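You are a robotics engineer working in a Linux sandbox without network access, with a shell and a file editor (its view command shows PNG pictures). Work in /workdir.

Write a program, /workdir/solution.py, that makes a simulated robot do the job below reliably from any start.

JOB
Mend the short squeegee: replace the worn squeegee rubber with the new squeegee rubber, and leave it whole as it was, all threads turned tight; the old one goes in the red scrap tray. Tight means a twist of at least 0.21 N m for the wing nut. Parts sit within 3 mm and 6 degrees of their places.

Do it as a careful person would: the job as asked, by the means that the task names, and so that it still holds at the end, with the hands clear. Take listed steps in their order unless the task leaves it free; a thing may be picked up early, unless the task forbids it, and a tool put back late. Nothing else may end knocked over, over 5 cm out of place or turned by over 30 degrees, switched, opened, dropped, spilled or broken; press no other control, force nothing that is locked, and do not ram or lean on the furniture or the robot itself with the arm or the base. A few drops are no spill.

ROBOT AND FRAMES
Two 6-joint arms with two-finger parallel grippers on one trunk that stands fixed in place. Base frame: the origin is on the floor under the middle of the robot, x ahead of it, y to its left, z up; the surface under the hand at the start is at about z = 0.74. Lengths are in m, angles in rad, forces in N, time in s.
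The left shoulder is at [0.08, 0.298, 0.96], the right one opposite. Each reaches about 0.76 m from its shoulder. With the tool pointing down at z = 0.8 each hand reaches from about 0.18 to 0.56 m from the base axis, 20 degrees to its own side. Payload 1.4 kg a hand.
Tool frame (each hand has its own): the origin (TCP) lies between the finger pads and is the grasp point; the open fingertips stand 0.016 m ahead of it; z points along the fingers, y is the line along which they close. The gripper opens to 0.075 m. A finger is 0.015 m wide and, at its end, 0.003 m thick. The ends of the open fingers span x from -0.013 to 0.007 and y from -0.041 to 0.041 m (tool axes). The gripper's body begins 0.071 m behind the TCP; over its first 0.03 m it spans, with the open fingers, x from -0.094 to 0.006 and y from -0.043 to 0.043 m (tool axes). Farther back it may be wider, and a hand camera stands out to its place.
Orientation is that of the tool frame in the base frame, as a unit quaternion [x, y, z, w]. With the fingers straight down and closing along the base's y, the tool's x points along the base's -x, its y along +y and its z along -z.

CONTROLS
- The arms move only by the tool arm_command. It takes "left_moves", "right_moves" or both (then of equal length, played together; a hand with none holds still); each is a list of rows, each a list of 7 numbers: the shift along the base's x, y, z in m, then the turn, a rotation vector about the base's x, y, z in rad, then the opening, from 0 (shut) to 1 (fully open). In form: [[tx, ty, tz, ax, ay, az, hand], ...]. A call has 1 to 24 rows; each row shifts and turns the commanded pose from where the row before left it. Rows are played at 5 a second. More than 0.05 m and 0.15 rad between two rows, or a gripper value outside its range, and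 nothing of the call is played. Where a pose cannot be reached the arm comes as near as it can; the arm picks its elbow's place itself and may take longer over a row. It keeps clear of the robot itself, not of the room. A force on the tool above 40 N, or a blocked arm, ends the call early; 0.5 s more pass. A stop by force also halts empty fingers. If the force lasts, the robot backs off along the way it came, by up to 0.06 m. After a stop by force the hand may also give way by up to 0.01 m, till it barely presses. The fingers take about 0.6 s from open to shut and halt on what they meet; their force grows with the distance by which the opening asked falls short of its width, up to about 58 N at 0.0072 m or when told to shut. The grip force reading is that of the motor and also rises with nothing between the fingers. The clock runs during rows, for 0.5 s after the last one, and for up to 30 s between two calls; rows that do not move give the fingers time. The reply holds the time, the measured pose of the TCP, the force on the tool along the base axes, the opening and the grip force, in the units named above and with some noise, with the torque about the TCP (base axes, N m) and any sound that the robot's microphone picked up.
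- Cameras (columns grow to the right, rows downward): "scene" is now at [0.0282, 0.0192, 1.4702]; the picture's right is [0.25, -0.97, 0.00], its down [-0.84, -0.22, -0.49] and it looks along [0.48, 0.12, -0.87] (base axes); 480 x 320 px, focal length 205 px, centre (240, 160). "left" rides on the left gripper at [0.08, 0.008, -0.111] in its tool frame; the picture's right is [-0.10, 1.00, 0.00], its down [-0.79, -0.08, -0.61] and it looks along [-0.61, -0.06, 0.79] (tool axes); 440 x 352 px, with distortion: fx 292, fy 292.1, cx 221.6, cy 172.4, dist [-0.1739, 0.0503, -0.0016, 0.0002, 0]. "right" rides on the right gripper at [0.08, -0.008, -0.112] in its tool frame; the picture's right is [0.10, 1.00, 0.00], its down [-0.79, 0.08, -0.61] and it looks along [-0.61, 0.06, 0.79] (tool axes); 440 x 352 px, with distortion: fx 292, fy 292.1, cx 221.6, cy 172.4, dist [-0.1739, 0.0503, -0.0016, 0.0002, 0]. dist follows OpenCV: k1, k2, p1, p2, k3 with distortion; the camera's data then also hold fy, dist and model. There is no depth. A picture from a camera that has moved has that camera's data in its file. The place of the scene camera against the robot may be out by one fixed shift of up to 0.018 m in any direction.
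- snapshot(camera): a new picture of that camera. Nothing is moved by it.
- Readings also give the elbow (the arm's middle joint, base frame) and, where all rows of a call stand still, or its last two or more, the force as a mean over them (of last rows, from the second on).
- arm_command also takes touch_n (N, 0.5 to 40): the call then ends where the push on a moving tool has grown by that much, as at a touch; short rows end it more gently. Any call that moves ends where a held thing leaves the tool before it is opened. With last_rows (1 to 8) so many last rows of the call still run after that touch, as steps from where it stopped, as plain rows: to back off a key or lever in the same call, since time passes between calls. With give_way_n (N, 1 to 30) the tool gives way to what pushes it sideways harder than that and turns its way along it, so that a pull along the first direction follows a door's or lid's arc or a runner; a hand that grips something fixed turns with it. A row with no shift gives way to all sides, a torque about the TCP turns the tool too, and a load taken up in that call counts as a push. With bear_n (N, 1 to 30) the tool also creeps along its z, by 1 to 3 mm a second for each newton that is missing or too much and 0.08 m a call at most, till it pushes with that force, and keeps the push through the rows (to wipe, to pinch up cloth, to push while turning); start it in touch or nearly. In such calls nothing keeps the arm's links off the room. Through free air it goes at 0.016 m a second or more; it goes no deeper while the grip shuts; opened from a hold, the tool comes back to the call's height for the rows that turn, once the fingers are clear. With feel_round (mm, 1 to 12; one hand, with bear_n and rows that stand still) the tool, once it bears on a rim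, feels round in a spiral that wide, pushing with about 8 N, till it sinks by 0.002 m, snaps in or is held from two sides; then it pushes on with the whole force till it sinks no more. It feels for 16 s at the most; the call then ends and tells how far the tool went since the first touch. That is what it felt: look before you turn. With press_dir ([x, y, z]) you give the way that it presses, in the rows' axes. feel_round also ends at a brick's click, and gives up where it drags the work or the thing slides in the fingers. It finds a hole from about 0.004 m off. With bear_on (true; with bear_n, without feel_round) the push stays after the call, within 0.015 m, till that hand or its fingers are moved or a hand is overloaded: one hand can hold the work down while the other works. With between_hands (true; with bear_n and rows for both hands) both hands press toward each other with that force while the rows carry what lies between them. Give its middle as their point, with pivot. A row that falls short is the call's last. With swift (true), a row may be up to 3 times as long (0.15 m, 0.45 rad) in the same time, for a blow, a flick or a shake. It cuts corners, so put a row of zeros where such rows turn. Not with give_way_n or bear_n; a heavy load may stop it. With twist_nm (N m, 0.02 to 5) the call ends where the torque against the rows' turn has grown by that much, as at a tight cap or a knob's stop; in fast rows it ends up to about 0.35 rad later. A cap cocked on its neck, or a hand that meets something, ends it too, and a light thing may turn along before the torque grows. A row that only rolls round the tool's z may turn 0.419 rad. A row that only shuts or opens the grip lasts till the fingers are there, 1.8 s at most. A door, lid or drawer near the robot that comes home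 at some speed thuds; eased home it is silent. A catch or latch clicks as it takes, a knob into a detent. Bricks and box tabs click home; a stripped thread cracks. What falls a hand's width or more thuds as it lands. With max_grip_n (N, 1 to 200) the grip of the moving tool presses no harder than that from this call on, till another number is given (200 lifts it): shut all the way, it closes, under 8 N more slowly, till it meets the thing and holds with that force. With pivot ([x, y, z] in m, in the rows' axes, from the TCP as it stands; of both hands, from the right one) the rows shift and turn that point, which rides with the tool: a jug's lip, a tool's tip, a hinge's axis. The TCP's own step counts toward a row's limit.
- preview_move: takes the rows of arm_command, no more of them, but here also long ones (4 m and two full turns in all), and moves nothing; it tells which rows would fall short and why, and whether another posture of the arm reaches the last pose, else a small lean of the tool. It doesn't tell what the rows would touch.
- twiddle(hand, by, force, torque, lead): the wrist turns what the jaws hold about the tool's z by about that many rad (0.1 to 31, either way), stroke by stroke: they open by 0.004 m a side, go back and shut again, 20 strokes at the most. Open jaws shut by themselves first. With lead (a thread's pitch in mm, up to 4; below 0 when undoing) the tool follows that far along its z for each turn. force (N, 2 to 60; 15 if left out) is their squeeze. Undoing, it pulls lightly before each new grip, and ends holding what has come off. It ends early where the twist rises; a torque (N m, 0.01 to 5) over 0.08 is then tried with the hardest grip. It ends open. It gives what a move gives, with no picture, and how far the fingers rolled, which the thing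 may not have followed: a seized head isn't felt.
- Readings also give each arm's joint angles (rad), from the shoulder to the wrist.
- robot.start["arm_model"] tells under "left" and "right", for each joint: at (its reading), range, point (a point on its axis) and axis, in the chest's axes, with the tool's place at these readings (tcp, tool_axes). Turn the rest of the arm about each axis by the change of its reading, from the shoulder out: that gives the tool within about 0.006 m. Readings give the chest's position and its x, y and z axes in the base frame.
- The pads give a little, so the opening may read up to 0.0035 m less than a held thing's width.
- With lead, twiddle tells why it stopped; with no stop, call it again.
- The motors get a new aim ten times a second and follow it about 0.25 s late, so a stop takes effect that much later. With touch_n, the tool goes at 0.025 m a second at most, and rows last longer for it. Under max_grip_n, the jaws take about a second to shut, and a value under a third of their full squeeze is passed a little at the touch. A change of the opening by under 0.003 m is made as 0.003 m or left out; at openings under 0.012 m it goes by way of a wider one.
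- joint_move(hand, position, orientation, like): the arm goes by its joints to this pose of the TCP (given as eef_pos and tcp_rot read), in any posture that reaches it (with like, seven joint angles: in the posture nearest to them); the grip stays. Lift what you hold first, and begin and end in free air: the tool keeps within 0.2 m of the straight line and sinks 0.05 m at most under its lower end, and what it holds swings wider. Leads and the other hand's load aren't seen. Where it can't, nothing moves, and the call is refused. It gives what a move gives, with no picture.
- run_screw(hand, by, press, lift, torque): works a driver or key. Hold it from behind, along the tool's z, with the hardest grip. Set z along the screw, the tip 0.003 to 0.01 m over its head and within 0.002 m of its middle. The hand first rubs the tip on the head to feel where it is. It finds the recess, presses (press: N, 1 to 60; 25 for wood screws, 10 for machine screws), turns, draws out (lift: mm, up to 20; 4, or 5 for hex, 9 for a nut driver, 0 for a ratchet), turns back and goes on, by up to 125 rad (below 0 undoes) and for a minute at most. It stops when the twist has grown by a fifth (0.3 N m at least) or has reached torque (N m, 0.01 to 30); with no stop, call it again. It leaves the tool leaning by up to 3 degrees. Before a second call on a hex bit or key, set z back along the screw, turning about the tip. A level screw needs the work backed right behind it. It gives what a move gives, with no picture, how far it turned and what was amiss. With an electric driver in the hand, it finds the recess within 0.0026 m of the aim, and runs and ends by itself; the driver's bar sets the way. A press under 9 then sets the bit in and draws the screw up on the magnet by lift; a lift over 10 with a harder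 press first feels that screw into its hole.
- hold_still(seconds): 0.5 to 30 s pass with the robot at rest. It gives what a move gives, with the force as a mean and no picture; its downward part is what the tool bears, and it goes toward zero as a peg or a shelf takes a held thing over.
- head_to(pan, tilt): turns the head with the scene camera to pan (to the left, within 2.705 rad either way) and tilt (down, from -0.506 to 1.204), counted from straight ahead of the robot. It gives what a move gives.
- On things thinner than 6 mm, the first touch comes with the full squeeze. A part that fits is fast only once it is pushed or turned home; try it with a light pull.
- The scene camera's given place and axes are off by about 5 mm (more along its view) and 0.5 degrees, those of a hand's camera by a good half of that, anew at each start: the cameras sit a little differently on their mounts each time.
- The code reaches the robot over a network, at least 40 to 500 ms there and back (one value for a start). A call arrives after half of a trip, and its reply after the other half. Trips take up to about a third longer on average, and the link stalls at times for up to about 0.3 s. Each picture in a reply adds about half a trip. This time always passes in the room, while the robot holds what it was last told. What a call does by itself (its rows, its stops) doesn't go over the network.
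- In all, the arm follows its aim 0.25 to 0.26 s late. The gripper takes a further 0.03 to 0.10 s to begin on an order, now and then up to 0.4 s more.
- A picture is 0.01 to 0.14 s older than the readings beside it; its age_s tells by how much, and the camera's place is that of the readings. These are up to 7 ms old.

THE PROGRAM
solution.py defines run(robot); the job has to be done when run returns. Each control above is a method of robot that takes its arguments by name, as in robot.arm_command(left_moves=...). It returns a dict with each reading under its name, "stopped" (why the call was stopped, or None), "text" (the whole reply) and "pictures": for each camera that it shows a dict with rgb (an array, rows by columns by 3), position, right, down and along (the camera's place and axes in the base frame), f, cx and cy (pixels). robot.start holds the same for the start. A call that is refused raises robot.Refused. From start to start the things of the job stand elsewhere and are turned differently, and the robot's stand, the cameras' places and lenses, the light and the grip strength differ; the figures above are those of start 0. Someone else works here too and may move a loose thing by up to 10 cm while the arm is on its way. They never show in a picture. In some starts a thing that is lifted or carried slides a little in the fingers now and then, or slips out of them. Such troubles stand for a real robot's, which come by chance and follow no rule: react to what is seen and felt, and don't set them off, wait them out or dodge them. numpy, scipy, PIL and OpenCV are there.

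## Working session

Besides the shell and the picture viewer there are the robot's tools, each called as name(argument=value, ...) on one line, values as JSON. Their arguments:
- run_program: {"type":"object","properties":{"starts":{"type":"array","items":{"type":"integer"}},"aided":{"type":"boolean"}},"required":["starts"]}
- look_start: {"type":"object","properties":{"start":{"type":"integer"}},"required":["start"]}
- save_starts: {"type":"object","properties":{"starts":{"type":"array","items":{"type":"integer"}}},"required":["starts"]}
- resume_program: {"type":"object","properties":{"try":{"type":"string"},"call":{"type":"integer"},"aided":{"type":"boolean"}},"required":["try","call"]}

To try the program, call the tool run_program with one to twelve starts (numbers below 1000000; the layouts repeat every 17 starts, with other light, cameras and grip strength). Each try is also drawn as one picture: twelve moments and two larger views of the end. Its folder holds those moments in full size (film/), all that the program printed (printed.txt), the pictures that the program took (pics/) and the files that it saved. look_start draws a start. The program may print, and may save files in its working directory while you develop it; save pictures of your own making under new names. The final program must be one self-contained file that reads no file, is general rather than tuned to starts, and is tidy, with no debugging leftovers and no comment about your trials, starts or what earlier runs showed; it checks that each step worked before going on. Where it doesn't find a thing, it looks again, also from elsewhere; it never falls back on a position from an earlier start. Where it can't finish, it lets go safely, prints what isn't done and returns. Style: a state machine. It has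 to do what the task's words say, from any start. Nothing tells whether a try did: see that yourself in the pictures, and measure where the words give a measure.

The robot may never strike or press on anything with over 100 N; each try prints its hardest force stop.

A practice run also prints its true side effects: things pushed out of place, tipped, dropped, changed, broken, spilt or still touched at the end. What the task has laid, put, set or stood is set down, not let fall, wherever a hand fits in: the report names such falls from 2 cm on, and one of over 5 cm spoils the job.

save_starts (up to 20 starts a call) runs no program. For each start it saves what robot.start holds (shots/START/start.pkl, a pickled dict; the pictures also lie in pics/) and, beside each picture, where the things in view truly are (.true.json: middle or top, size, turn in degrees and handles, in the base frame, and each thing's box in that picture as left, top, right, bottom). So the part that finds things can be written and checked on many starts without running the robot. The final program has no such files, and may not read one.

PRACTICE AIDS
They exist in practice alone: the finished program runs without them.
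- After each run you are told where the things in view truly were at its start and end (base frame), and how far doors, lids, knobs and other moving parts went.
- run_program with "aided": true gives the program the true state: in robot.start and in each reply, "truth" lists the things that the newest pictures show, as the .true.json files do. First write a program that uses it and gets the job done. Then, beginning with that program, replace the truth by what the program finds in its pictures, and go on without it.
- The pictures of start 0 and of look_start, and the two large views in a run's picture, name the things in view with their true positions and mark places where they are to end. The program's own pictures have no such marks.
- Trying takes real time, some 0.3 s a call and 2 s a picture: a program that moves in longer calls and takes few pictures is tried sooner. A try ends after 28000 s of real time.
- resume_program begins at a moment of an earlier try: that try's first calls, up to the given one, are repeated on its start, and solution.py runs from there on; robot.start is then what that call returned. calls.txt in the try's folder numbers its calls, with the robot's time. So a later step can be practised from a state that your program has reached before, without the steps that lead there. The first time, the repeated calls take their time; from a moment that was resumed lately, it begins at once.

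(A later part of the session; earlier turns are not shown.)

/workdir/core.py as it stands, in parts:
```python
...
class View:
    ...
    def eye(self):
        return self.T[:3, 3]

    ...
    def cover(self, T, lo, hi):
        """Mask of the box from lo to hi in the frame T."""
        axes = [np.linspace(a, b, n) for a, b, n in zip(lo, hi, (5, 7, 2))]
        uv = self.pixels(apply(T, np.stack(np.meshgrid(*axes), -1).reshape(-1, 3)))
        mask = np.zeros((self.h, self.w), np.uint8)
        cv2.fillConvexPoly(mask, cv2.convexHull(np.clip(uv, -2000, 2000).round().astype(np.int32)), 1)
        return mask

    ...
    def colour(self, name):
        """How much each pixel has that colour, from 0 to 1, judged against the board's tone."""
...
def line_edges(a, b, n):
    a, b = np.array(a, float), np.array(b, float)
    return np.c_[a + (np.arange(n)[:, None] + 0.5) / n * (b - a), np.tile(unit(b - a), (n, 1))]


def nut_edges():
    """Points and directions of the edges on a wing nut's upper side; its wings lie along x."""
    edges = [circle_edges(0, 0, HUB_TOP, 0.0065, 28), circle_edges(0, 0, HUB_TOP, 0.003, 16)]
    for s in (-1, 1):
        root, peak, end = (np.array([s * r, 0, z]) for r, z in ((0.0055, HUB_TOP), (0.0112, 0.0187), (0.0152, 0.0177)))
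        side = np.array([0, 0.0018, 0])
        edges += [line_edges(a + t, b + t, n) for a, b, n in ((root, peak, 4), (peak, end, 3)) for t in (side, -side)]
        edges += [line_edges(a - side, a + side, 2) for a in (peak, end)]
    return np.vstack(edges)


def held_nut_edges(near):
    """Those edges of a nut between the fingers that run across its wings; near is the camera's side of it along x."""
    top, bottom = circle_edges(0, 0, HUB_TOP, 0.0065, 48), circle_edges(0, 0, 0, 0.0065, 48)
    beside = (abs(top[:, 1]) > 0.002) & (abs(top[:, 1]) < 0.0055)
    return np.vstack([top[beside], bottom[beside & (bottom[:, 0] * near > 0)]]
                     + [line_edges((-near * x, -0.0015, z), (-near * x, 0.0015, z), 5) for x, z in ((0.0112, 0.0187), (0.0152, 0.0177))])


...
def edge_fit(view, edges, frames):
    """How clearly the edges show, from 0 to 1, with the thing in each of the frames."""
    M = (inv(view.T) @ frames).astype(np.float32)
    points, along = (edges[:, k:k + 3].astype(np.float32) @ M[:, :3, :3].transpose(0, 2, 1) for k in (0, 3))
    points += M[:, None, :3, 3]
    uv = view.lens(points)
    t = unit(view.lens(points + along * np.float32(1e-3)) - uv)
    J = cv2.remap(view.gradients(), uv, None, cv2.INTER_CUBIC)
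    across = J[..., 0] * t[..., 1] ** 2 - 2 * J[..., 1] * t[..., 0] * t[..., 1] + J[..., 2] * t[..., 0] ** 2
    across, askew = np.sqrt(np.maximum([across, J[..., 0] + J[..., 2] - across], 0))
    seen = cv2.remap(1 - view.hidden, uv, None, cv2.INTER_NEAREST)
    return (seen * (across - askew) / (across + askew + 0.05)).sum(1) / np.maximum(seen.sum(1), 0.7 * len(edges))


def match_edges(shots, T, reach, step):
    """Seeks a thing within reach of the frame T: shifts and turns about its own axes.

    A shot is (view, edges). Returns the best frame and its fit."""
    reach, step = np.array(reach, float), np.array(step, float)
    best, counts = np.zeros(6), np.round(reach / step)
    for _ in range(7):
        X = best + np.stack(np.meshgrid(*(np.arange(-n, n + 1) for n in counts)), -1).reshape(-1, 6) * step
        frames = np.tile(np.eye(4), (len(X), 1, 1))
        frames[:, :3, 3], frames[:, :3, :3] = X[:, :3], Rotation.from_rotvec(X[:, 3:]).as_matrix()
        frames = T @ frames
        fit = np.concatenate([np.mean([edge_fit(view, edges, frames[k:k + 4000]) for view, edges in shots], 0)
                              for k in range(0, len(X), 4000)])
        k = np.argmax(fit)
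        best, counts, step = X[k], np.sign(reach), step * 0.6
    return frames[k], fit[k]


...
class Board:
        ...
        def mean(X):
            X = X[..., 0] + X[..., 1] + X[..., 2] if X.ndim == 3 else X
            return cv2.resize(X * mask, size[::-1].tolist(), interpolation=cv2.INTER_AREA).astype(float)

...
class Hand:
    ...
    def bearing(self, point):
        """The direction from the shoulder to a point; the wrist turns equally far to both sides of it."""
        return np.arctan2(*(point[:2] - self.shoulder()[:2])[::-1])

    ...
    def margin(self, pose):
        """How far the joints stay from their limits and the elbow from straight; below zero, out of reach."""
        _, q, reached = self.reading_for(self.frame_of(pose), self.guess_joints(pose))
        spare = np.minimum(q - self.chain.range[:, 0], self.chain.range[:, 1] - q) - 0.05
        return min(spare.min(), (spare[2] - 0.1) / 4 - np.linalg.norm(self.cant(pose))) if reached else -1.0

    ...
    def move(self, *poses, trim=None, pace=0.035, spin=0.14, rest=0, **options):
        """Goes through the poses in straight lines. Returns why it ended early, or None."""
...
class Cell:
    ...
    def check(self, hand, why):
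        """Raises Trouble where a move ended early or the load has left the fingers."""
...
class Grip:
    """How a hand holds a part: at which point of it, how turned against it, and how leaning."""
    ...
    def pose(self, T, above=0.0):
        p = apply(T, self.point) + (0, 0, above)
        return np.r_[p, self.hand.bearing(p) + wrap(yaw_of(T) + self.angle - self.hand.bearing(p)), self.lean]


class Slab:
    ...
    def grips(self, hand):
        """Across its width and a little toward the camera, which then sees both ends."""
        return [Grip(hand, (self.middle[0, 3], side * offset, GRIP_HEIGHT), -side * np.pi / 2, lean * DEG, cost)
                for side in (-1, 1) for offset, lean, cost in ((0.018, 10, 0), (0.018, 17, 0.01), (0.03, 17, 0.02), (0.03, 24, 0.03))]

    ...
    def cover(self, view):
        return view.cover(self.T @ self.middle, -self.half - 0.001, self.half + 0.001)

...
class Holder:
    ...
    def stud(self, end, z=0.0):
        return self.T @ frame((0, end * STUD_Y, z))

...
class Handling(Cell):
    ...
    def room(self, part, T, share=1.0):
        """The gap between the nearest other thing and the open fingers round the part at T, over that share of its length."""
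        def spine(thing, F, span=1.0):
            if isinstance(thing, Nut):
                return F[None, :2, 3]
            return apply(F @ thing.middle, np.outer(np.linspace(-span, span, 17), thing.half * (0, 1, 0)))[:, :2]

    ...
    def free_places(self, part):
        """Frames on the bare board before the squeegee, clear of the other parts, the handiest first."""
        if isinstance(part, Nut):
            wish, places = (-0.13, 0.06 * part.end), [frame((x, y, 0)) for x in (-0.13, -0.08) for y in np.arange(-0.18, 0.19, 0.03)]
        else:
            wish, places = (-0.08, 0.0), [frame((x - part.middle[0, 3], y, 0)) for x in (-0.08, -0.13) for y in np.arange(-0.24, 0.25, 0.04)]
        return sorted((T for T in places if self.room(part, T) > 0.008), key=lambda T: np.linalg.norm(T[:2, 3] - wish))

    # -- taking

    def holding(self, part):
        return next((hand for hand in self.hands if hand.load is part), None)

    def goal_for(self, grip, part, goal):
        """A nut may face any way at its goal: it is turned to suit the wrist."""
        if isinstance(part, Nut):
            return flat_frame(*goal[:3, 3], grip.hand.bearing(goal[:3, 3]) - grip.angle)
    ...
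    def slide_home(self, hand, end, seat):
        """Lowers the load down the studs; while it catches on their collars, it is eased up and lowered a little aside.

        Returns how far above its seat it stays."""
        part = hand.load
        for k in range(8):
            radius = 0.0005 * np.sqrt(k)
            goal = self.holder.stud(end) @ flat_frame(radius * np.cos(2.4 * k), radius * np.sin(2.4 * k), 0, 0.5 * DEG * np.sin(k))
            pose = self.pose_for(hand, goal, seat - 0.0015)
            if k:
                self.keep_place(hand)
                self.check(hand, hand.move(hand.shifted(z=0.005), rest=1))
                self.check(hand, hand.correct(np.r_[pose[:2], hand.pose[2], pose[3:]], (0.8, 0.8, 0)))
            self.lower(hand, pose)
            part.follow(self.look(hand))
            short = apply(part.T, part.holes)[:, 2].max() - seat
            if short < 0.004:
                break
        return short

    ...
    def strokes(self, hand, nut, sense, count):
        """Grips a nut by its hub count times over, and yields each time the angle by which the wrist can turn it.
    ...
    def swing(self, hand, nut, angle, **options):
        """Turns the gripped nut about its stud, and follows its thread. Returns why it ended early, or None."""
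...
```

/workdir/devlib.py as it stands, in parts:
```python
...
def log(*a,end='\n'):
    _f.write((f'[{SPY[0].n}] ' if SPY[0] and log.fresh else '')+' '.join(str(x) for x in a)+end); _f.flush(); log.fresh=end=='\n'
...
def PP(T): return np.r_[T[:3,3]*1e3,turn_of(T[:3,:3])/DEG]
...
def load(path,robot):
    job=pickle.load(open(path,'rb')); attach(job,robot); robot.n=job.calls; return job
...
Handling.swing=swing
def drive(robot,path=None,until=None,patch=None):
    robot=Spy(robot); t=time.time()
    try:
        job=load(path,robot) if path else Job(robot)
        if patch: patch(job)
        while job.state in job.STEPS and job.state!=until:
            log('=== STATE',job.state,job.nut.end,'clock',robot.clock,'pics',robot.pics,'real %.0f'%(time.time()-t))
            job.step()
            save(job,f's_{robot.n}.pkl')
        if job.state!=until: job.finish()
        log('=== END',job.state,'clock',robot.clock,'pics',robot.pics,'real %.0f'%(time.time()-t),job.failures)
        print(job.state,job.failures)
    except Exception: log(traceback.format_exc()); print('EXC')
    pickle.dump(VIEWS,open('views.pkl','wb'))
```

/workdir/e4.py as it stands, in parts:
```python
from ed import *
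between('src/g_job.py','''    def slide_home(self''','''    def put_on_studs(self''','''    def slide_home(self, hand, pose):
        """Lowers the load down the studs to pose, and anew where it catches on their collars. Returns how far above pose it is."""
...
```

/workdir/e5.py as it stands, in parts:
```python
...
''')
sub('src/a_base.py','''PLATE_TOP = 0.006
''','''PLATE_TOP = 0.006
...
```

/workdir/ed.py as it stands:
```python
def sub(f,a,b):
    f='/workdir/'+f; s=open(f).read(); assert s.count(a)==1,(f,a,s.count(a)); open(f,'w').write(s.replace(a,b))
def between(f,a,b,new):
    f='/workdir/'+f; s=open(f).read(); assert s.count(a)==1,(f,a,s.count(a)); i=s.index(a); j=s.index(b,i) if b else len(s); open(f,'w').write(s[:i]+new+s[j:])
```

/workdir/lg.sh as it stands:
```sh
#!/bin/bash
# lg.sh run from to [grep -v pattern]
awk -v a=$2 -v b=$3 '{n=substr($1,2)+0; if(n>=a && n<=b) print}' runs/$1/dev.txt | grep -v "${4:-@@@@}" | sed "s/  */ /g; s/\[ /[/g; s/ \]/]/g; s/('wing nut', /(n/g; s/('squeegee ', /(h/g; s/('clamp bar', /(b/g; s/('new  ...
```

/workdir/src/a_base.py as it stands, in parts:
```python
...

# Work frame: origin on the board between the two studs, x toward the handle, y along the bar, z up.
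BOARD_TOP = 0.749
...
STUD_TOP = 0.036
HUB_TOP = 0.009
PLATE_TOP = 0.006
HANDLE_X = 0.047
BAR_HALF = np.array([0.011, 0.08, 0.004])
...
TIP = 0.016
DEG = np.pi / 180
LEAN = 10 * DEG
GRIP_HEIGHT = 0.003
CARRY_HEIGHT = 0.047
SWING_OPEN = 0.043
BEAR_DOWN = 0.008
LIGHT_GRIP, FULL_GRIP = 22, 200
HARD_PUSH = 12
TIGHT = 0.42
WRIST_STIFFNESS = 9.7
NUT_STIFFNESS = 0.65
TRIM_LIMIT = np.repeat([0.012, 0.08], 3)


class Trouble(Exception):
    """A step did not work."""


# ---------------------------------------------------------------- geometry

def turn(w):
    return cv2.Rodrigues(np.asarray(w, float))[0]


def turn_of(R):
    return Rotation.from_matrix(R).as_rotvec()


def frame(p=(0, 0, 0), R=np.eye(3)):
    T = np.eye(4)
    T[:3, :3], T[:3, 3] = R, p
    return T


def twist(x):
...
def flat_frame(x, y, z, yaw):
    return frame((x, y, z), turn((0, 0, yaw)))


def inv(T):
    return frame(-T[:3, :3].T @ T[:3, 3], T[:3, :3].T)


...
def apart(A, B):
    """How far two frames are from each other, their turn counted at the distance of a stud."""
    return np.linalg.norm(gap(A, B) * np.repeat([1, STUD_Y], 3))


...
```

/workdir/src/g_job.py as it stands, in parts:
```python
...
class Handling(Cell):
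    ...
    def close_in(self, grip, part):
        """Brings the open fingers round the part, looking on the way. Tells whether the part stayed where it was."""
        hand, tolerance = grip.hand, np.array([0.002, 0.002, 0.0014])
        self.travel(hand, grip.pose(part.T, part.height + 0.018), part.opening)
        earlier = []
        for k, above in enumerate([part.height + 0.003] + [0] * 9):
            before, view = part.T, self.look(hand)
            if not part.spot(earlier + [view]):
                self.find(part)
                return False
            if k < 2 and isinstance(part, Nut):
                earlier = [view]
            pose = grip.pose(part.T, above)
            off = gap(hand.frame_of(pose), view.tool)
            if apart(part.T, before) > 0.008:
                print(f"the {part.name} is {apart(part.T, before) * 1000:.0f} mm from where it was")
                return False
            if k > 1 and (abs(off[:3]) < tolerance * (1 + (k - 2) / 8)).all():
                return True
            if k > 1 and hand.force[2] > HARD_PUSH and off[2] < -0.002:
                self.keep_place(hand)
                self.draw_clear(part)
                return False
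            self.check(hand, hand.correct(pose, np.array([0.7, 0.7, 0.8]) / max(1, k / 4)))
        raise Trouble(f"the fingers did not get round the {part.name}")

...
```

```bash
cd /workdir && python - <<'EOF'
import glob,re,ast
S={0:(405,110),2:(405,110),1:(355,60),4:(355,60),8:(355,60),3:(455,10),7:(455,10),10:(455,10),12:(455,10),13:(455,10),5:(455,-90),11:(455,-90),15:(455,-90),6:(455,60),9:(505,60),14:(455,-40),16:(455,-40)}
for f in sorted(glob.glob('runs/0[0-3]*/dev.txt')):
    L=open(f).read().split('\n'); st=int(f.split('start')[1].split('/')[0]); s=S[st%17]; state=''
    for i,l in enumerate(L):
        if 'STATE' in l: state=l.split()[3:5]
        if 'from where it was' in l:
            for j in range(i-1,max(0,i-6),-1):
                if '   look' in L[j] and "[('" in L[j]:
                    t=ast.literal_eval(L[j][L[j].index("[('"):]); break
            else: t=[]
            print(f.split('/')[1],state,l.split('] ')[1][4:26],[(n[:5],c[0]-s[0],c[1]-s[1],c[2],y,tl) for n,c,y,tl in t if 'squeegee' not in n])
EOF
python - <<'EOF'
import json,glob
f=sorted(glob.glob('/workdir/shots/1/pics/*scene*.true.json')+glob.glob('/workdir/shots/1/*scene*.true.json'))
print(f)
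for t in json.load(open(f[0])) if isinstance(json.load(open(f[0])),list) else json.load(open(f[0])).get('things',[]): print({k:t[k] for k in t if k in('name','centre','top','size')})
EOF
```

```text
016_start0 ['scrap_old', '-1'] worn rubber is 10 mm f [('worn ', 43, -220, 775, -94, 18), ('red s', 28, -240, 773, -89, 16)]
016_start0 ['scrap_old', '-1'] worn rubber is 17 mm f [('worn ', 38, -220, 768, -92, 7), ('red s', 23, -240, 761, -89, 0)]
016_start0 ['scrap_old', '-1'] worn rubber is 11 mm f [('worn ', 45, -220, 775, -93, 18), ('red s', 29, -239, 773, -89, 16)]
016_start0 ['scrap_old', '-1'] worn rubber is 12 mm f [('worn ', 40, -220, 768, -91, 7), ('red s', 24, -239, 761, -89, 0)]
016_start0 ['scrap_old', '-1'] worn rubber is 11 mm f [('worn ', 40, -220, 768, -91, 7), ('red s', 24, -239, 761, -89, 0)]
017_start0 ['fit_nut', '-1'] wing nut is 75 mm from [('wing ', -76, 59, 758, -25, 0), ('wing ', -80, 15, 758, 139, 0)]
019_start3 ['fit_bar', '-1'] clamp bar is 28 mm fro [('new s', -12, -1, 759, -90, 6), ('clamp', -106, 65, 753, -91, 0)]
019_start3 ['fit_bar', '-1'] clamp bar is 18 mm fro [('new s', -12, -1, 759, -90, 6), ('clamp', -106, 65, 753, -91, 0)]
019_start3 ['fit_bar', '-1'] clamp bar is 27 mm fro [('new s', -12, -1, 759, -90, 6), ('clamp', -106, 65, 753, -91, 0)]
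025_start1 ['fit_nut', '1'] wing nut is 52 mm from [('wing ', -76, 60, 758, 64, 0), ('wing ', 1, -44, 781, 128, 0)]
025_start10 ['remove_bar', '-1'] clamp bar is 71 mm fro [('clamp', 0, -1, 768, -90, 0)]
025_start10 ['remove_bar', '-1'] clamp bar is 78 mm fro [('clamp', 0, -1, 768, -90, 0)]
025_start10 ['remove_bar', '-1'] clamp bar is 80 mm fro [('clamp', 0, -1, 768, -90, 0)]
025_start10 ['remove_bar', '-1'] clamp bar is 78 mm fro [('clamp', 0, -1, 768, -90, 0)]
025_start10 ['remove_bar', '-1'] clamp bar is 73 mm fro [('clamp', 0, -1, 768, -90, 0)]
025_start10 ['remove_bar', '-1'] clamp bar is 74 mm fro [('clamp', 0, -1, 768, -90, 0)]
025_start10 ['remove_bar', '-1'] clamp bar is 78 mm fro [('clamp', 0, -1, 768, -90, 0)]
025_start10 ['remove_bar', '-1'] clamp bar is 70 mm fro [('clamp', 0, -1, 768, -90, 0)]
025_start10 ['remove_bar', '-1'] clamp bar is 80 mm fro [('clamp', 0, -1, 768, -90, 0)]
025_start10 ['remove_bar', '-1'] clamp bar is 73 mm fro [('clamp', 0, -1, 768, -90, 0)]
025_start10 ['remove_bar', '-1'] clamp bar is 72 mm fro [('clamp', 0, -1, 768, -90, 0)]
025_start11 ['remove_bar', '-1'] clamp bar is 60 mm fro [('clamp', 1, -1, 768, -90, 0)]
025_start11 ['remove_bar', '-1'] clamp bar is 77 mm fro [('clamp', 1, -1, 768, -90, 0)]
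025_start11 ['remove_bar', '-1'] clamp bar is 79 mm fro [('clamp', 1, -1, 768, -90, 0)]
025_start11 ['remove_bar', '-1'] clamp bar is 77 mm fro [('clamp', 1, -1, 768, -90, 0)]
025_start11 ['remove_bar', '-1'] clamp bar is 62 mm fro [('clamp', 1, -1, 768, -90, 0)]
025_start11 ['remove_bar', '-1'] clamp bar is 63 mm fro [('clamp', 1, -1, 768, -90, 0)]
025_start11 ['remove_bar', '-1'] clamp bar is 69 mm fro [('clamp', 1, -1, 768, -90, 0)]
025_start2 ['fit_bar', '-1'] clamp bar is 94 mm fro [('new s', -11, 1, 759, -90, 0), ('clamp', -132, -92, 753, -91, 0)]
025_start4 ['fit_nut', '-1'] wing nut is 65 mm from [('wing ', -74, 57, 758, 63, 0), ('wing ', -74, -60, 758, 57, 0)]
025_start4 ['fit_nut', '1'] wing nut is 61 mm from [('wing ', -74, 57, 758, 63, 0), ('wing ', 1, -45, 781, 100, 0)]
025_start7 ['fit_nut', '1'] wing nut is 61 mm from [('wing ', -75, 59, 758, 150, 0), ('wing ', 0, -45, 781, -64, 0)]
025_start9 ['scrap_old', '-1'] worn rubber is 234 mm  [('worn ', -12, 0, 759, -90, 6), ('red s', 20, -240, 761, -90, 0)]
025_start9 ['scrap_old', '-1'] worn rubber is 10 mm f [('worn ', -12, 0, 759, -90, 6), ('red s', 20, -240, 761, -90, 0)]
025_start9 ['fit_bar', '-1'] clamp bar is 15 mm fro [('new s', -12, 0, 759, -90, 3), ('clamp', -46, 11, 753, -90, 0)]
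032_start9 ['fit_bar', '-1'] clamp bar is 12 mm fro [('new s', -12, 0, 759, -90, 3), ('clamp', -46, 11, 753, -90, 0)]
032_start9 ['fit_bar', '-1'] clamp bar is 8 mm from [('new s', -12, 0, 759, -90, 3), ('clamp', -46, 11, 753, -90, 0)]
033_start9 ['fit_bar', '-1'] clamp bar is 13 mm fro [('new s', -12, 0, 759, -90, 3), ('clamp', -46, 11, 753, -90, 0)]
034_start13 ['fit_nut', '1'] wing nut is 70 mm from [('wing ', -75, 60, 758, 133, 0), ('wing ', 0, -44, 781, 118, 0)]
034_start15 ['fit_nut', '-1'] wing nut is 77 mm from [('wing ', -74, 59, 758, 39, 0), ('wing ', -78, -136, 758, -159, 0)]
034_start16 ['fit_bar', '-1'] clamp bar is 96 mm fro [('new s', -12, 0, 759, -90, 7), ('clamp', -104, 95, 753, -91, 0)]
034_start22 ['fit_nut', '-1'] wing nut is 91 mm from [('wing ', -74, 59, 758, 43, 0), ('wing ', -122, 4, 758, -24, 0)]
034_start27 ['fit_nut', '1'] wing nut is 65 mm from [('wing ', -74, 60, 758, 146, 0), ('wing ', 0, -45, 781, 104, 0)]
034_start43 ['fit_nut', '1'] wing nut is 55 mm from [('wing ', -73, 114, 758, -28, 0), ('wing ', 0, -45, 781, -177, 0)]
036_start20 ['fit_nut', '1'] wing nut is 66 mm from [('wing ', -76, 61, 758, 145, 0), ('wing ', 0, -44, 781, -74, 0)]
036_start21 ['fit_nut', '1'] wing nut is 51 mm from [('wing ', -75, 59, 758, 60, 0), ('wing ', 1, -45, 781, 114, 0)]
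036_start30 ['fit_nut', '1'] wing nut is 55 mm from [('wing ', -75, 59, 758, 141, 0), ('wing ', 0, -44, 781, -70, 0)]
036_start32 ['fit_nut', '-1'] wing nut is 83 mm from [('wing ', -78, 78, 755, 0, 114), ('wing ', -87, -141, 758, -157, 0)]
036_start33 ['fit_nut', '-1'] wing nut is 58 mm from [('wing ', -74, 59, 758, 134, 0), ('wing ', -74, -58, 758, -155, 0)]
036_start33 ['fit_nut', '1'] wing nut is 59 mm from [('wing ', -74, 60, 758, 134, 0), ('wing ', 0, -44, 781, -168, 0)]
036_start34 ['fit_nut', '1'] wing nut is 55 mm from [('wing ', -74, 60, 758, -21, 0)]
['/workdir/shots/1/pics/000_scene.true.json']
{'name': 'new squeegee rubber', 'centre': [0.369, 0.295, 0.761], 'size': [0.16, 0.045, 0.009]}
{'name': 'clamp bar', 'centre': [0.355, 0.06, 0.768], 'size': [0.16, 0.022, 0.008]}
{'name': 'wing nut', 'centre': [0.355, 0.105, 0.781], 'size': [0.032, 0.013, 0.019]}
{'name': 'wing nut', 'centre': [0.355, 0.015, 0.781], 'size': [0.032, 0.013, 0.019]}
{'name': 'worn squeegee rubber', 'centre': [0.343, 0.06, 0.759], 'size': [0.16, 0.045, 0.009]}
{'name': 'red scrap tray', 'top': [0.375, -0.18, 0.753], 'size': [0.192, 0.082]}
{'name': 'squeegee work board', 'centre': [0.325, 0.06, 0.748], 'size': [0.72, 0.27, 0.017]}
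{'name': 'squeegee holder', 'centre': [0.379, 0.06, 0.767], 'size': [0.16, 0.07, 0.036]}
{'name': 'red scrap tray', 'centre': [0.375, -0.18, 0.761], 'size': [0.2, 0.09, 0.024]}
{'name': 'squeegee leaflet', 'centre': [0.632, 0.076, 0.873], 'size': [0.42, 0.193, 0.265]}
```

```bash
cd /workdir && W=200 ./lg.sh 036_start21 185 196; echo ...; W=200 ./lg.sh 036_start21 809 828; echo; W=200 ./lg.sh 036_start33 1 2000 | grep -B3 -A3 "from where"
```

```text
[187] look r [-75.12 61.31 32.57] miss [0.76 0.04 -3.69 0.09 -0.17 -0.07] F [0.9 -0.2 2.4] w 0.0117 [(n[280,119,788],60,0),(n[356,15,781],-90,0)]
[187] follow nut [-0.5 -0.9 0. -4. 1.9 0.] 0.24 0.25
[195] look r [-75.17 60.68 9.63] miss [0.48 0.65 5.67 0.06 -0.03 -0.04] F [3.1 4.1 -3.4] w 0.0228 [(n[280,119,758],60,0),(n[356,15,781],-90,0)]
[195] === STATE unscrew_nut -1 clock 304.1 pics 29 real 390
...
[809] look l [3.31 -42.05 42.33] miss [-2.66 -3.03 4.17 -0.93 1.19 -1.04] F [0.85 -0.11 -2.02] w 0.0432 [(n[280,119,758],60,0),(n[356,15,781],114,0)]
[809] nut -1: [0.4 -45.19 22.9] -66 fit 0.42 drag [0.11 0.11 0.1]
[809] === STATE fit_nut 1 clock 1112.4 pics 125 real 1459
[812] look l [-1.39 45.67 66.27] miss [1.39 -0.67 3.73 -0.13 -1.02 0.8] F [3.4 -3.2 -1.2] w 0.075 [(n[280,119,758],60,0),(n[356,15,781],114,0)]
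[814] look l [2.68 49.2 66.31] miss [-2.68 -4.2 3.69 -1.09 0.39 -1.37] F [4.5 -1.5 -1.3] w 0.075 [(n[280,119,758],60,0),(n[356,15,781],114,0)]
[814] studs (1,): [0.68 0.58] -0.00 fit 0.61
[817] look l [-76.95 62.16 38.91] miss [1.14 -2.72 1.09 0.21 -0.79 0.22] F [0.8 0.4 2.4] w 0.0299 [(n[280,119,758],60,0),(n[356,15,781],114,0)]
[817] the wing nut is 51 mm from where it was
[821] look l [-76.9 59.28 39.53] miss [1.15 0.19 0.47 0.32 -0.62 0.24] F [-0.1 0.1 1.9] w 0.0299 [(n[280,119,758],60,0),(n[356,15,781],114,0)]
[823] look l [-77.55 60.7 24.51] miss [1.81 -1.51 0.49 0.34 -0.26 0.] F [0.09 0.72 2.31] w 0.0299 [(n[280,119,758],60,0)]
[825] look l [-74.04 57.96 3.28] miss [-1.85 1.47 -0.28 0.25 0.01 -0.07] F [0.32 1.08 2.49] w 0.0299 [(n[280,119,758],60,0)]
[827] look l [-73.83 58.08 3.18] miss [-2.06 1.35 -0.18 0.03 0.21 -0.2] F [0.01 1.11 2.48] w 0.0117 [(n[282,118,759],60,0)]
[827] take [0.1 0.19 -0. 0. 0. 0.] 0.1960713374688759

[496] look r [-0.4 -46.96 69.] miss [0.4 1.96 1. 1.2 0.46 1.04] F [-5.2 -3.5 1.2] w 0.0751 [(n[381,19,758],134,0),(n[381,-98,758],-155,0)]
[496] studs (-1,): [-0.36 -0.19] -0.00 fit 0.61
[499] look r [-76.23 -60.86 40.1] miss [1.4 2.19 -0.1 1.24 0.48 0.26] F [-1. -1.2 2.2] w 0.0303 [(n[381,19,758],134,0),(n[381,-98,758],-155,0)]
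[499] the wing nut is 58 mm from where it was
[503] look r [-79. -55.98 41.31] miss [4.32 -2.61 -1.31 0.45 -0.76 -0.64] F [0. -0.7 2.7] w 0.0303 [(n[381,19,758],134,0),(n[381,-98,758],-155,0)]
[505] look r [-76.2 -59.9 24.48] miss [1.31 1.44 0.52 0.2 -0.38 -0.35] F [-0.4 0.58 2.18] w 0.0303 [(n[381,19,758],134,0),(n[381,-98,758],-155,0)]
[507] look r [-74.6 -58.43 2.49] miss [-0.23 -0.05 0.51 -0.05 -0.16 -0.12] F [-0.24 0.04 2.2] w 0.0303 [(n[381,19,758],134,0),(n[381,-98,758],-155,0)]
--
[688] look r [-0.44 42.21 68.74] miss [0.44 2.79 1.26 1.43 0.59 0.91] F [-4.8 -3.9 -0.8] w 0.0751 [(n[381,20,758],134,0),(n[455,-84,781],-168,0)]
[688] studs (1,): [0.31 0.57] -0.00 fit 0.64
[691] look r [-80.58 61.88 41.77] miss [5.6 -2. -1.77 0.62 -0.54 -0.84] F [-0.1 0.3 2.1] w 0.0296 [(n[381,20,758],134,0),(n[455,-84,781],-168,0)]
[691] the wing nut is 59 mm from where it was
[695] look r [-81.2 62.54 42.08] miss [6.24 -2.76 -2.08 -0.45 -1.09 -0.89] F [-0.1 0.4 1.8] w 0.0296 [(n[381,20,758],134,0),(n[455,-84,781],-168,0)]
[697] look r [-76.5 61.44 23.28] miss [1.82 -1.72 1.72 -0.61 -0.43 -0.13] F [-0.76 0.34 2.39] w 0.0296 [(n[381,20,758],134,0),(n[455,-84,781],-168,0)]
[699] look r [-75.53 59.04 2.73] miss [0.66 0.75 0.27 0.14 -0.5 0.24] F [-4.14 -3.33 1.35] w 0.0296 [(n[381,20,758],134,0),(n[455,-84,781],-168,0)]
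```

```bash
cd /workdir && python - <<'EOF'
import sys; sys.path.insert(0,'/workdir')
from ed import *
sub('src/g_job.py','''                print(f"the {part.name} is {apart(part.T, before) * 1000:.0f} mm from where it was")\n''','')
EOF
awk 'length>130 {print FILENAME":"FNR": "$0}' src/*.py; awk 'length>120' src/*.py | wc -l
```

```text
src/b_view.py:277:                      + [line_edges((-near * x, -0.0015, z), (-near * x, 0.0015, z), 5) for x, z in ((0.0112, 0.0187), (0.0152, 0.0177))])
src/f_parts.py:39:                 for side in (-1, 1) for offset, lean, cost in ((0.018, 10, 0), (0.018, 17, 0.01), (0.03, 17, 0.02), (0.03, 24, 0.03))]
src/f_parts.py:75:             colour, inside = view.colour(self.colour) * (1 - view.hidden), view.cover(box, -self.half, self.half) * (1 - view.hidden)
src/f_parts.py:121:         return np.vstack([line_edges((m - x, s * y, z), (m + x, s * y, z), 10) for s, z in ((-1, top), (1, top), (np.sign(eye[1]), 0))]
src/f_parts.py:129:         (T, fit), (shifted, better) = (match_edges(shots, guess @ frame(pivot), (0, along, 0.003, 0.25, 0, 0), (1, 0.002, 0.001, 0.02, 1, 1))
src/f_parts.py:195:         return [Grip(hand, (0, 0, GRIP_HEIGHT), angle, lean * DEG, cost) for angle in (0, np.pi) for lean, cost in ((10, 0), (16, 0.01))]
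src/f_parts.py:214:         fit[free] = np.concatenate([[]] + [edge_fit(view, self.EDGES[:44:2], frames[k:k + 4000]) for k in range(0, len(frames), 4000)])
src/g_job.py:49:         return min(np.linalg.norm(spine(part, T, share)[:, None] - points, axis=-1).min() - half for points, half in others) - part.opening / 2
src/g_job.py:54:             wish, places = (-0.13, 0.06 * part.end), [frame((x, y, 0)) for x in (-0.13, -0.08) for y in np.arange(-0.18, 0.19, 0.03)]
src/g_job.py:56:             wish, places = (-0.08, 0.0), [frame((x - part.middle[0, 3], y, 0)) for x in (-0.08, -0.13) for y in np.arange(-0.24, 0.25, 0.04)]
src/g_job.py:240:             goal = self.holder.stud(end) @ flat_frame(radius * np.cos(2.4 * k), radius * np.sin(2.4 * k), 0, 0.5 * DEG * np.sin(k))
src/g_job.py:287:             return min(0.14, *(hand.margin(np.r_[p, hand.bearing(p) + a, LEAN]) for a in (-np.pi / 2, 0, np.pi / 2))) - 0.015 * hand.parked
src/g_job.py:344:                 self.check(hand, hand.move(np.r_[above[:3], hand.pose[3:]], above, pose, trim=trim, pace=0.004, spin=0.35, rest=2))
src/g_job.py:385:         return not any(self.swing(hand, nut, -angle, spin=0.3, rest=1, twist_nm=TIGHT * 0.8) for angle in self.strokes(hand, nut, -1, count))
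45
```

```bash
cd /workdir && cat > /tmp/p4.py <<'EOF'
import sys; sys.path.insert(0,'/workdir')
from ed import *
b,f,g='src/b_view.py','src/f_parts.py','src/g_job.py'
sub(b,'''    return np.vstack([top[beside], bottom[beside & (bottom[:, 0] * near > 0)]]
                     + [line_edges((-near * x, -0.0015, z), (-near * x, 0.0015, z), 5) for x, z in ((0.0112, 0.0187), (0.0152, 0.0177))])''',
'''    far_wing = [line_edges((-near * x, -0.0015, z), (-near * x, 0.0015, z), 5) for x, z in (WING_PEAK, WING_END)]
    return np.vstack([top[beside], bottom[beside & (bottom[:, 0] * near > 0)], *far_wing])''')
sub(b,'((0.0055, HUB_TOP), (0.0112, 0.0187), (0.0152, 0.0177))','((0.0055, HUB_TOP), WING_PEAK, WING_END)')
sub('src/a_base.py','HUB_TOP = 0.009\n','HUB_TOP = 0.009\nWING_PEAK, WING_END = (0.0112, 0.0187), (0.0152, 0.0177)\n')
sub(b,'''    M = (inv(view.T) @ frames).astype(np.float32)
    points, along''','''    if len(frames) > 4000:
        return np.concatenate([edge_fit(view, edges, frames[k:k + 4000]) for k in range(0, len(frames), 4000)])
    M = (inv(view.T) @ frames).astype(np.float32)
    points, along''')
sub(b,'''        fit = np.concatenate([np.mean([edge_fit(view, edges, frames[k:k + 4000]) for view, edges in shots], 0)
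                              for k in range(0, len(X), 4000)])''','''        fit = np.mean([edge_fit(view, edges, frames) for view, edges in shots], 0)''')
sub(f,'''        fit[free] = np.concatenate([[]] + [edge_fit(view, self.EDGES[:44:2], frames[k:k + 4000]) for k in range(0, len(frames), 4000)])''',
'''        if free.any():
            fit[free] = edge_fit(view, self.EDGES[:44:2], frames)''')
sub(f,'''        return [Grip(hand, (self.middle[0, 3], side * offset, GRIP_HEIGHT), -side * np.pi / 2, lean * DEG, cost)
                for side in (-1, 1) for offset, lean, cost in ((0.018, 10, 0), (0.018, 17, 0.01), (0.03, 17, 0.02), (0.03, 24, 0.03))]''',
'''        ways = (0.018, 10, 0), (0.018, 17, 0.01), (0.03, 17, 0.02), (0.03, 24, 0.03)
        return [Grip(hand, (self.middle[0, 3], side * offset, GRIP_HEIGHT), -side * np.pi / 2, lean * DEG, cost)
                for side in (-1, 1) for offset, lean, cost in ways]''')
sub(f,'''            colour, inside = view.colour(self.colour) * (1 - view.hidden), view.cover(box, -self.half, self.half) * (1 - view.hidden)''',
'''            colour = view.colour(self.colour) * (1 - view.hidden)
            inside = view.cover(box, -self.half, self.half) * (1 - view.hidden)''')
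sub(f,'''        return np.vstack([line_edges((m - x, s * y, z), (m + x, s * y, z), 10) for s, z in ((-1, top), (1, top), (np.sign(eye[1]), 0))]''',
'''        ends = (-1, top), (1, top), (np.sign(eye[1]), 0)
        return np.vstack([line_edges((m - x, s * y, z), (m + x, s * y, z), 10) for s, z in ends]''')
sub(f,'''        (T, fit), (shifted, better) = (match_edges(shots, guess @ frame(pivot), (0, along, 0.003, 0.25, 0, 0), (1, 0.002, 0.001, 0.02, 1, 1))
                                       for along in (0, 0.012))''',
'''        steps = 1, 0.002, 0.001, 0.02, 1, 1
        T, fit = match_edges(shots, guess @ frame(pivot), (0, 0, 0.003, 0.25, 0, 0), steps)
        shifted, better = match_edges(shots, guess @ frame(pivot), (0, 0.012, 0.003, 0.25, 0, 0), steps)''')
sub(f,'''        return [Grip(hand, (0, 0, GRIP_HEIGHT), angle, lean * DEG, cost) for angle in (0, np.pi) for lean, cost in ((10, 0), (16, 0.01))]''',
'''        return [Grip(hand, (0, 0, GRIP_HEIGHT), angle, lean * DEG, cost)
                for angle in (0, np.pi) for lean, cost in ((10, 0), (16, 0.01))]''')
sub(g,'''        return min(np.linalg.norm(spine(part, T, share)[:, None] - points, axis=-1).min() - half for points, half in others) - part.opening / 2''',
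'''        own = spine(part, T, share)[:, None]
        return min(np.linalg.norm(own - points, axis=-1).min() - half for points, half in others) - part.opening / 2''')
between(g,'''        """Frames on the bare board before''','''    # -- taking''','''        """Frames on the bare board before the squeegee, clear of the other parts, the handiest first.

        Nuts go to the outer row, so that the long parts need not pass over them."""
        if isinstance(part, Nut):
            wish = OUTER_ROW, 0.06 * part.end
            places = [frame((x, y, 0)) for x in (OUTER_ROW, INNER_ROW) for y in np.arange(-0.18, 0.19, 0.03)]
        else:
            wish = INNER_ROW, 0.0
            places = [frame((x - part.middle[0, 3], y, 0)) for x in (INNER_ROW, OUTER_ROW) for y in np.arange(-0.24, 0.25, 0.04)]
        return sorted((T for T in places if self.room(part, T) > 0.008), key=lambda T: np.linalg.norm(T[:2, 3] - wish))

''')
sub(g,'''            radius = 0.0005 * np.sqrt(k)
            goal = self.holder.stud(end) @ flat_frame(radius * np.cos(2.4 * k), radius * np.sin(2.4 * k), 0, 0.5 * DEG * np.sin(k))''',
'''            aside = 0.0005 * np.sqrt(k) * np.array([np.cos(2.4 * k), np.sin(2.4 * k), 0])
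            goal = self.holder.stud(end) @ flat_frame(*aside, 0.5 * DEG * np.sin(k))''')
sub(g,'''            return min(0.14, *(hand.margin(np.r_[p, hand.bearing(p) + a, LEAN]) for a in (-np.pi / 2, 0, np.pi / 2))) - 0.015 * hand.parked''',
'''            margins = [hand.margin(np.r_[p, hand.bearing(p) + a, LEAN]) for a in (-np.pi / 2, 0, np.pi / 2)]
            return min(0.14, *margins) - 0.015 * hand.parked''')
sub(g,'''                self.check(hand, hand.move(np.r_[above[:3], hand.pose[3:]], above, pose, trim=trim, pace=0.004, spin=0.35, rest=2))''',
'''                way = np.r_[above[:3], hand.pose[3:]], above, pose
                self.check(hand, hand.move(*way, trim=trim, pace=0.004, spin=0.35, rest=2))''')
sub(g,'''        return not any(self.swing(hand, nut, -angle, spin=0.3, rest=1, twist_nm=TIGHT * 0.8) for angle in self.strokes(hand, nut, -1, count))''',
'''        return not any(self.swing(hand, nut, -angle, spin=0.3, rest=1, twist_nm=TIGHT * 0.8)
                       for angle in self.strokes(hand, nut, -1, count))''')
between('src/a_base.py','# Work frame: origin','\n\nclass Trouble','''DEG = np.pi / 180

# The work frame has its origin on the board between the two studs, x toward the handle, y along the bar, z up.
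# BOARD_TOP is its height in the base frame; the other places are given in it. Lengths are in m.
BOARD_TOP = 0.749
BOARD_FRONT, BOARD_BACK, BOARD_END = -0.165, 0.105, 0.36
BENCH_TOP = -0.009
INNER_ROW, OUTER_ROW = -0.08, -0.13

# The parts' shapes; *_HALF are half sizes.
HOLDER_BOX = (np.array([-0.036, -0.092, 0.0]), np.array([0.068, 0.092, 0.036]))
PLATE_TOP, HANDLE_X = 0.006, 0.047
STUD_Y, STUD_TOP = 0.045, 0.036
RUBBER_HALF, RUBBER_HOLE_X = np.array([0.0225, 0.08, 0.0045]), 0.0115
RUBBER_TOP = PLATE_TOP + 2 * RUBBER_HALF[2]
BAR_HALF = np.array([0.011, 0.08, 0.004])
BAR_TOP = RUBBER_TOP + 2 * BAR_HALF[2]
TRAY_HALF, TRAY_FLOOR = np.array([0.045, 0.1, 0.012]), 0.004
HUB_TOP, WING_PEAK, WING_END = 0.009, (0.0112, 0.0187), (0.0152, 0.0177)

# The threads. TIGHT (N m) leaves a margin over the 0.21 asked for, since the wrist's friction blurs the reading.
PITCH, THREAD_START = 0.001, 0.029
THREAD_CLEARED = THREAD_START + 0.0012
TIGHT = 0.42
NUT_STIFFNESS, WRIST_STIFFNESS = 0.65, 9.7

# The hands. TIP is how far the fingertips stand ahead of the TCP; forces are in N.
TIP = 0.016
FULL_OPEN, SWING_OPEN = 0.075, 0.043
LIGHT_GRIP, FULL_GRIP, HARD_PUSH = 22, 200, 12
LEAN = 10 * DEG
GRIP_HEIGHT, CARRY_HEIGHT, BEAR_DOWN = 0.003, 0.047, 0.008
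TRIM_LIMIT = np.repeat([0.012, 0.08], 3)
''')
sub('devlib.py','''        while job.state in job.STEPS and job.state!=until:''','''        while job.state in job.STEPS and job.state!=until and job.tries[job.state,job.nut.end]<job.TRIES:''')
s=open('/workdir/devlib.py').read().replace('job.failures','{k:v for k,v in job.tries.items() if v>1}')
s=s.replace("def drive(",'''def told(cls,name,fmt):
    f=getattr(cls,name)
    def g(self,*a,**k):
        r=f(self,*a,**k); log('  ',name,fmt(self,r,*a)); return r
    setattr(cls,name,g)
told(Slab,'follow',lambda s,r,*a:(s.name,r,PP(s.T).round(1).tolist()))
told(Slab,'spot',lambda s,r,*a:(s.name,r,PP(s.T).round(1).tolist()))
told(Tray,'spot',lambda s,r,*a:(s.name,r,PP(s.T).round(1).tolist()))
told(Nut,'spot',lambda s,r,*a:(s.end,r,PP(s.T).round(1).tolist()))
told(Nut,'follow',lambda s,r,*a:(s.end,r))
told(Holder,'spot',lambda s,r,*a:(r,PP(s.T).round(1).tolist()))
told(Handling,'gauge',lambda s,r,h,n:(round(r,2),PP(n.T).round(1).tolist()))
told(Handling,'slide_home',lambda s,r,*a:round(r*1e3,1))
told(Handling,'press_down',lambda s,r,*a:'')
def drive(''')
open('/workdir/devlib.py','w').write(s)
EOF
python /tmp/p4.py && ./build.sh && python -c "import core, devlib" && rm -f dev.txt && awk 'length>130' core.py | wc -l && cp core.py solution.py && wc -l solution.py && grep -n "import\|open(" solution.py
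```

```text
0
1937 solution.py
9:from collections import Counter
11:import cv2
12:import numpy as np
13:from scipy.spatial.transform import Rotation
1667:        self.ease_open(hand, SWING_OPEN)
1671:    def ease_open(self, hand, opening):
1691:                self.ease_open(hand, SWING_OPEN)
1795:            self.ease_open(hand, min(FULL_OPEN, max(hand.width + 0.012, 0.03)))
```

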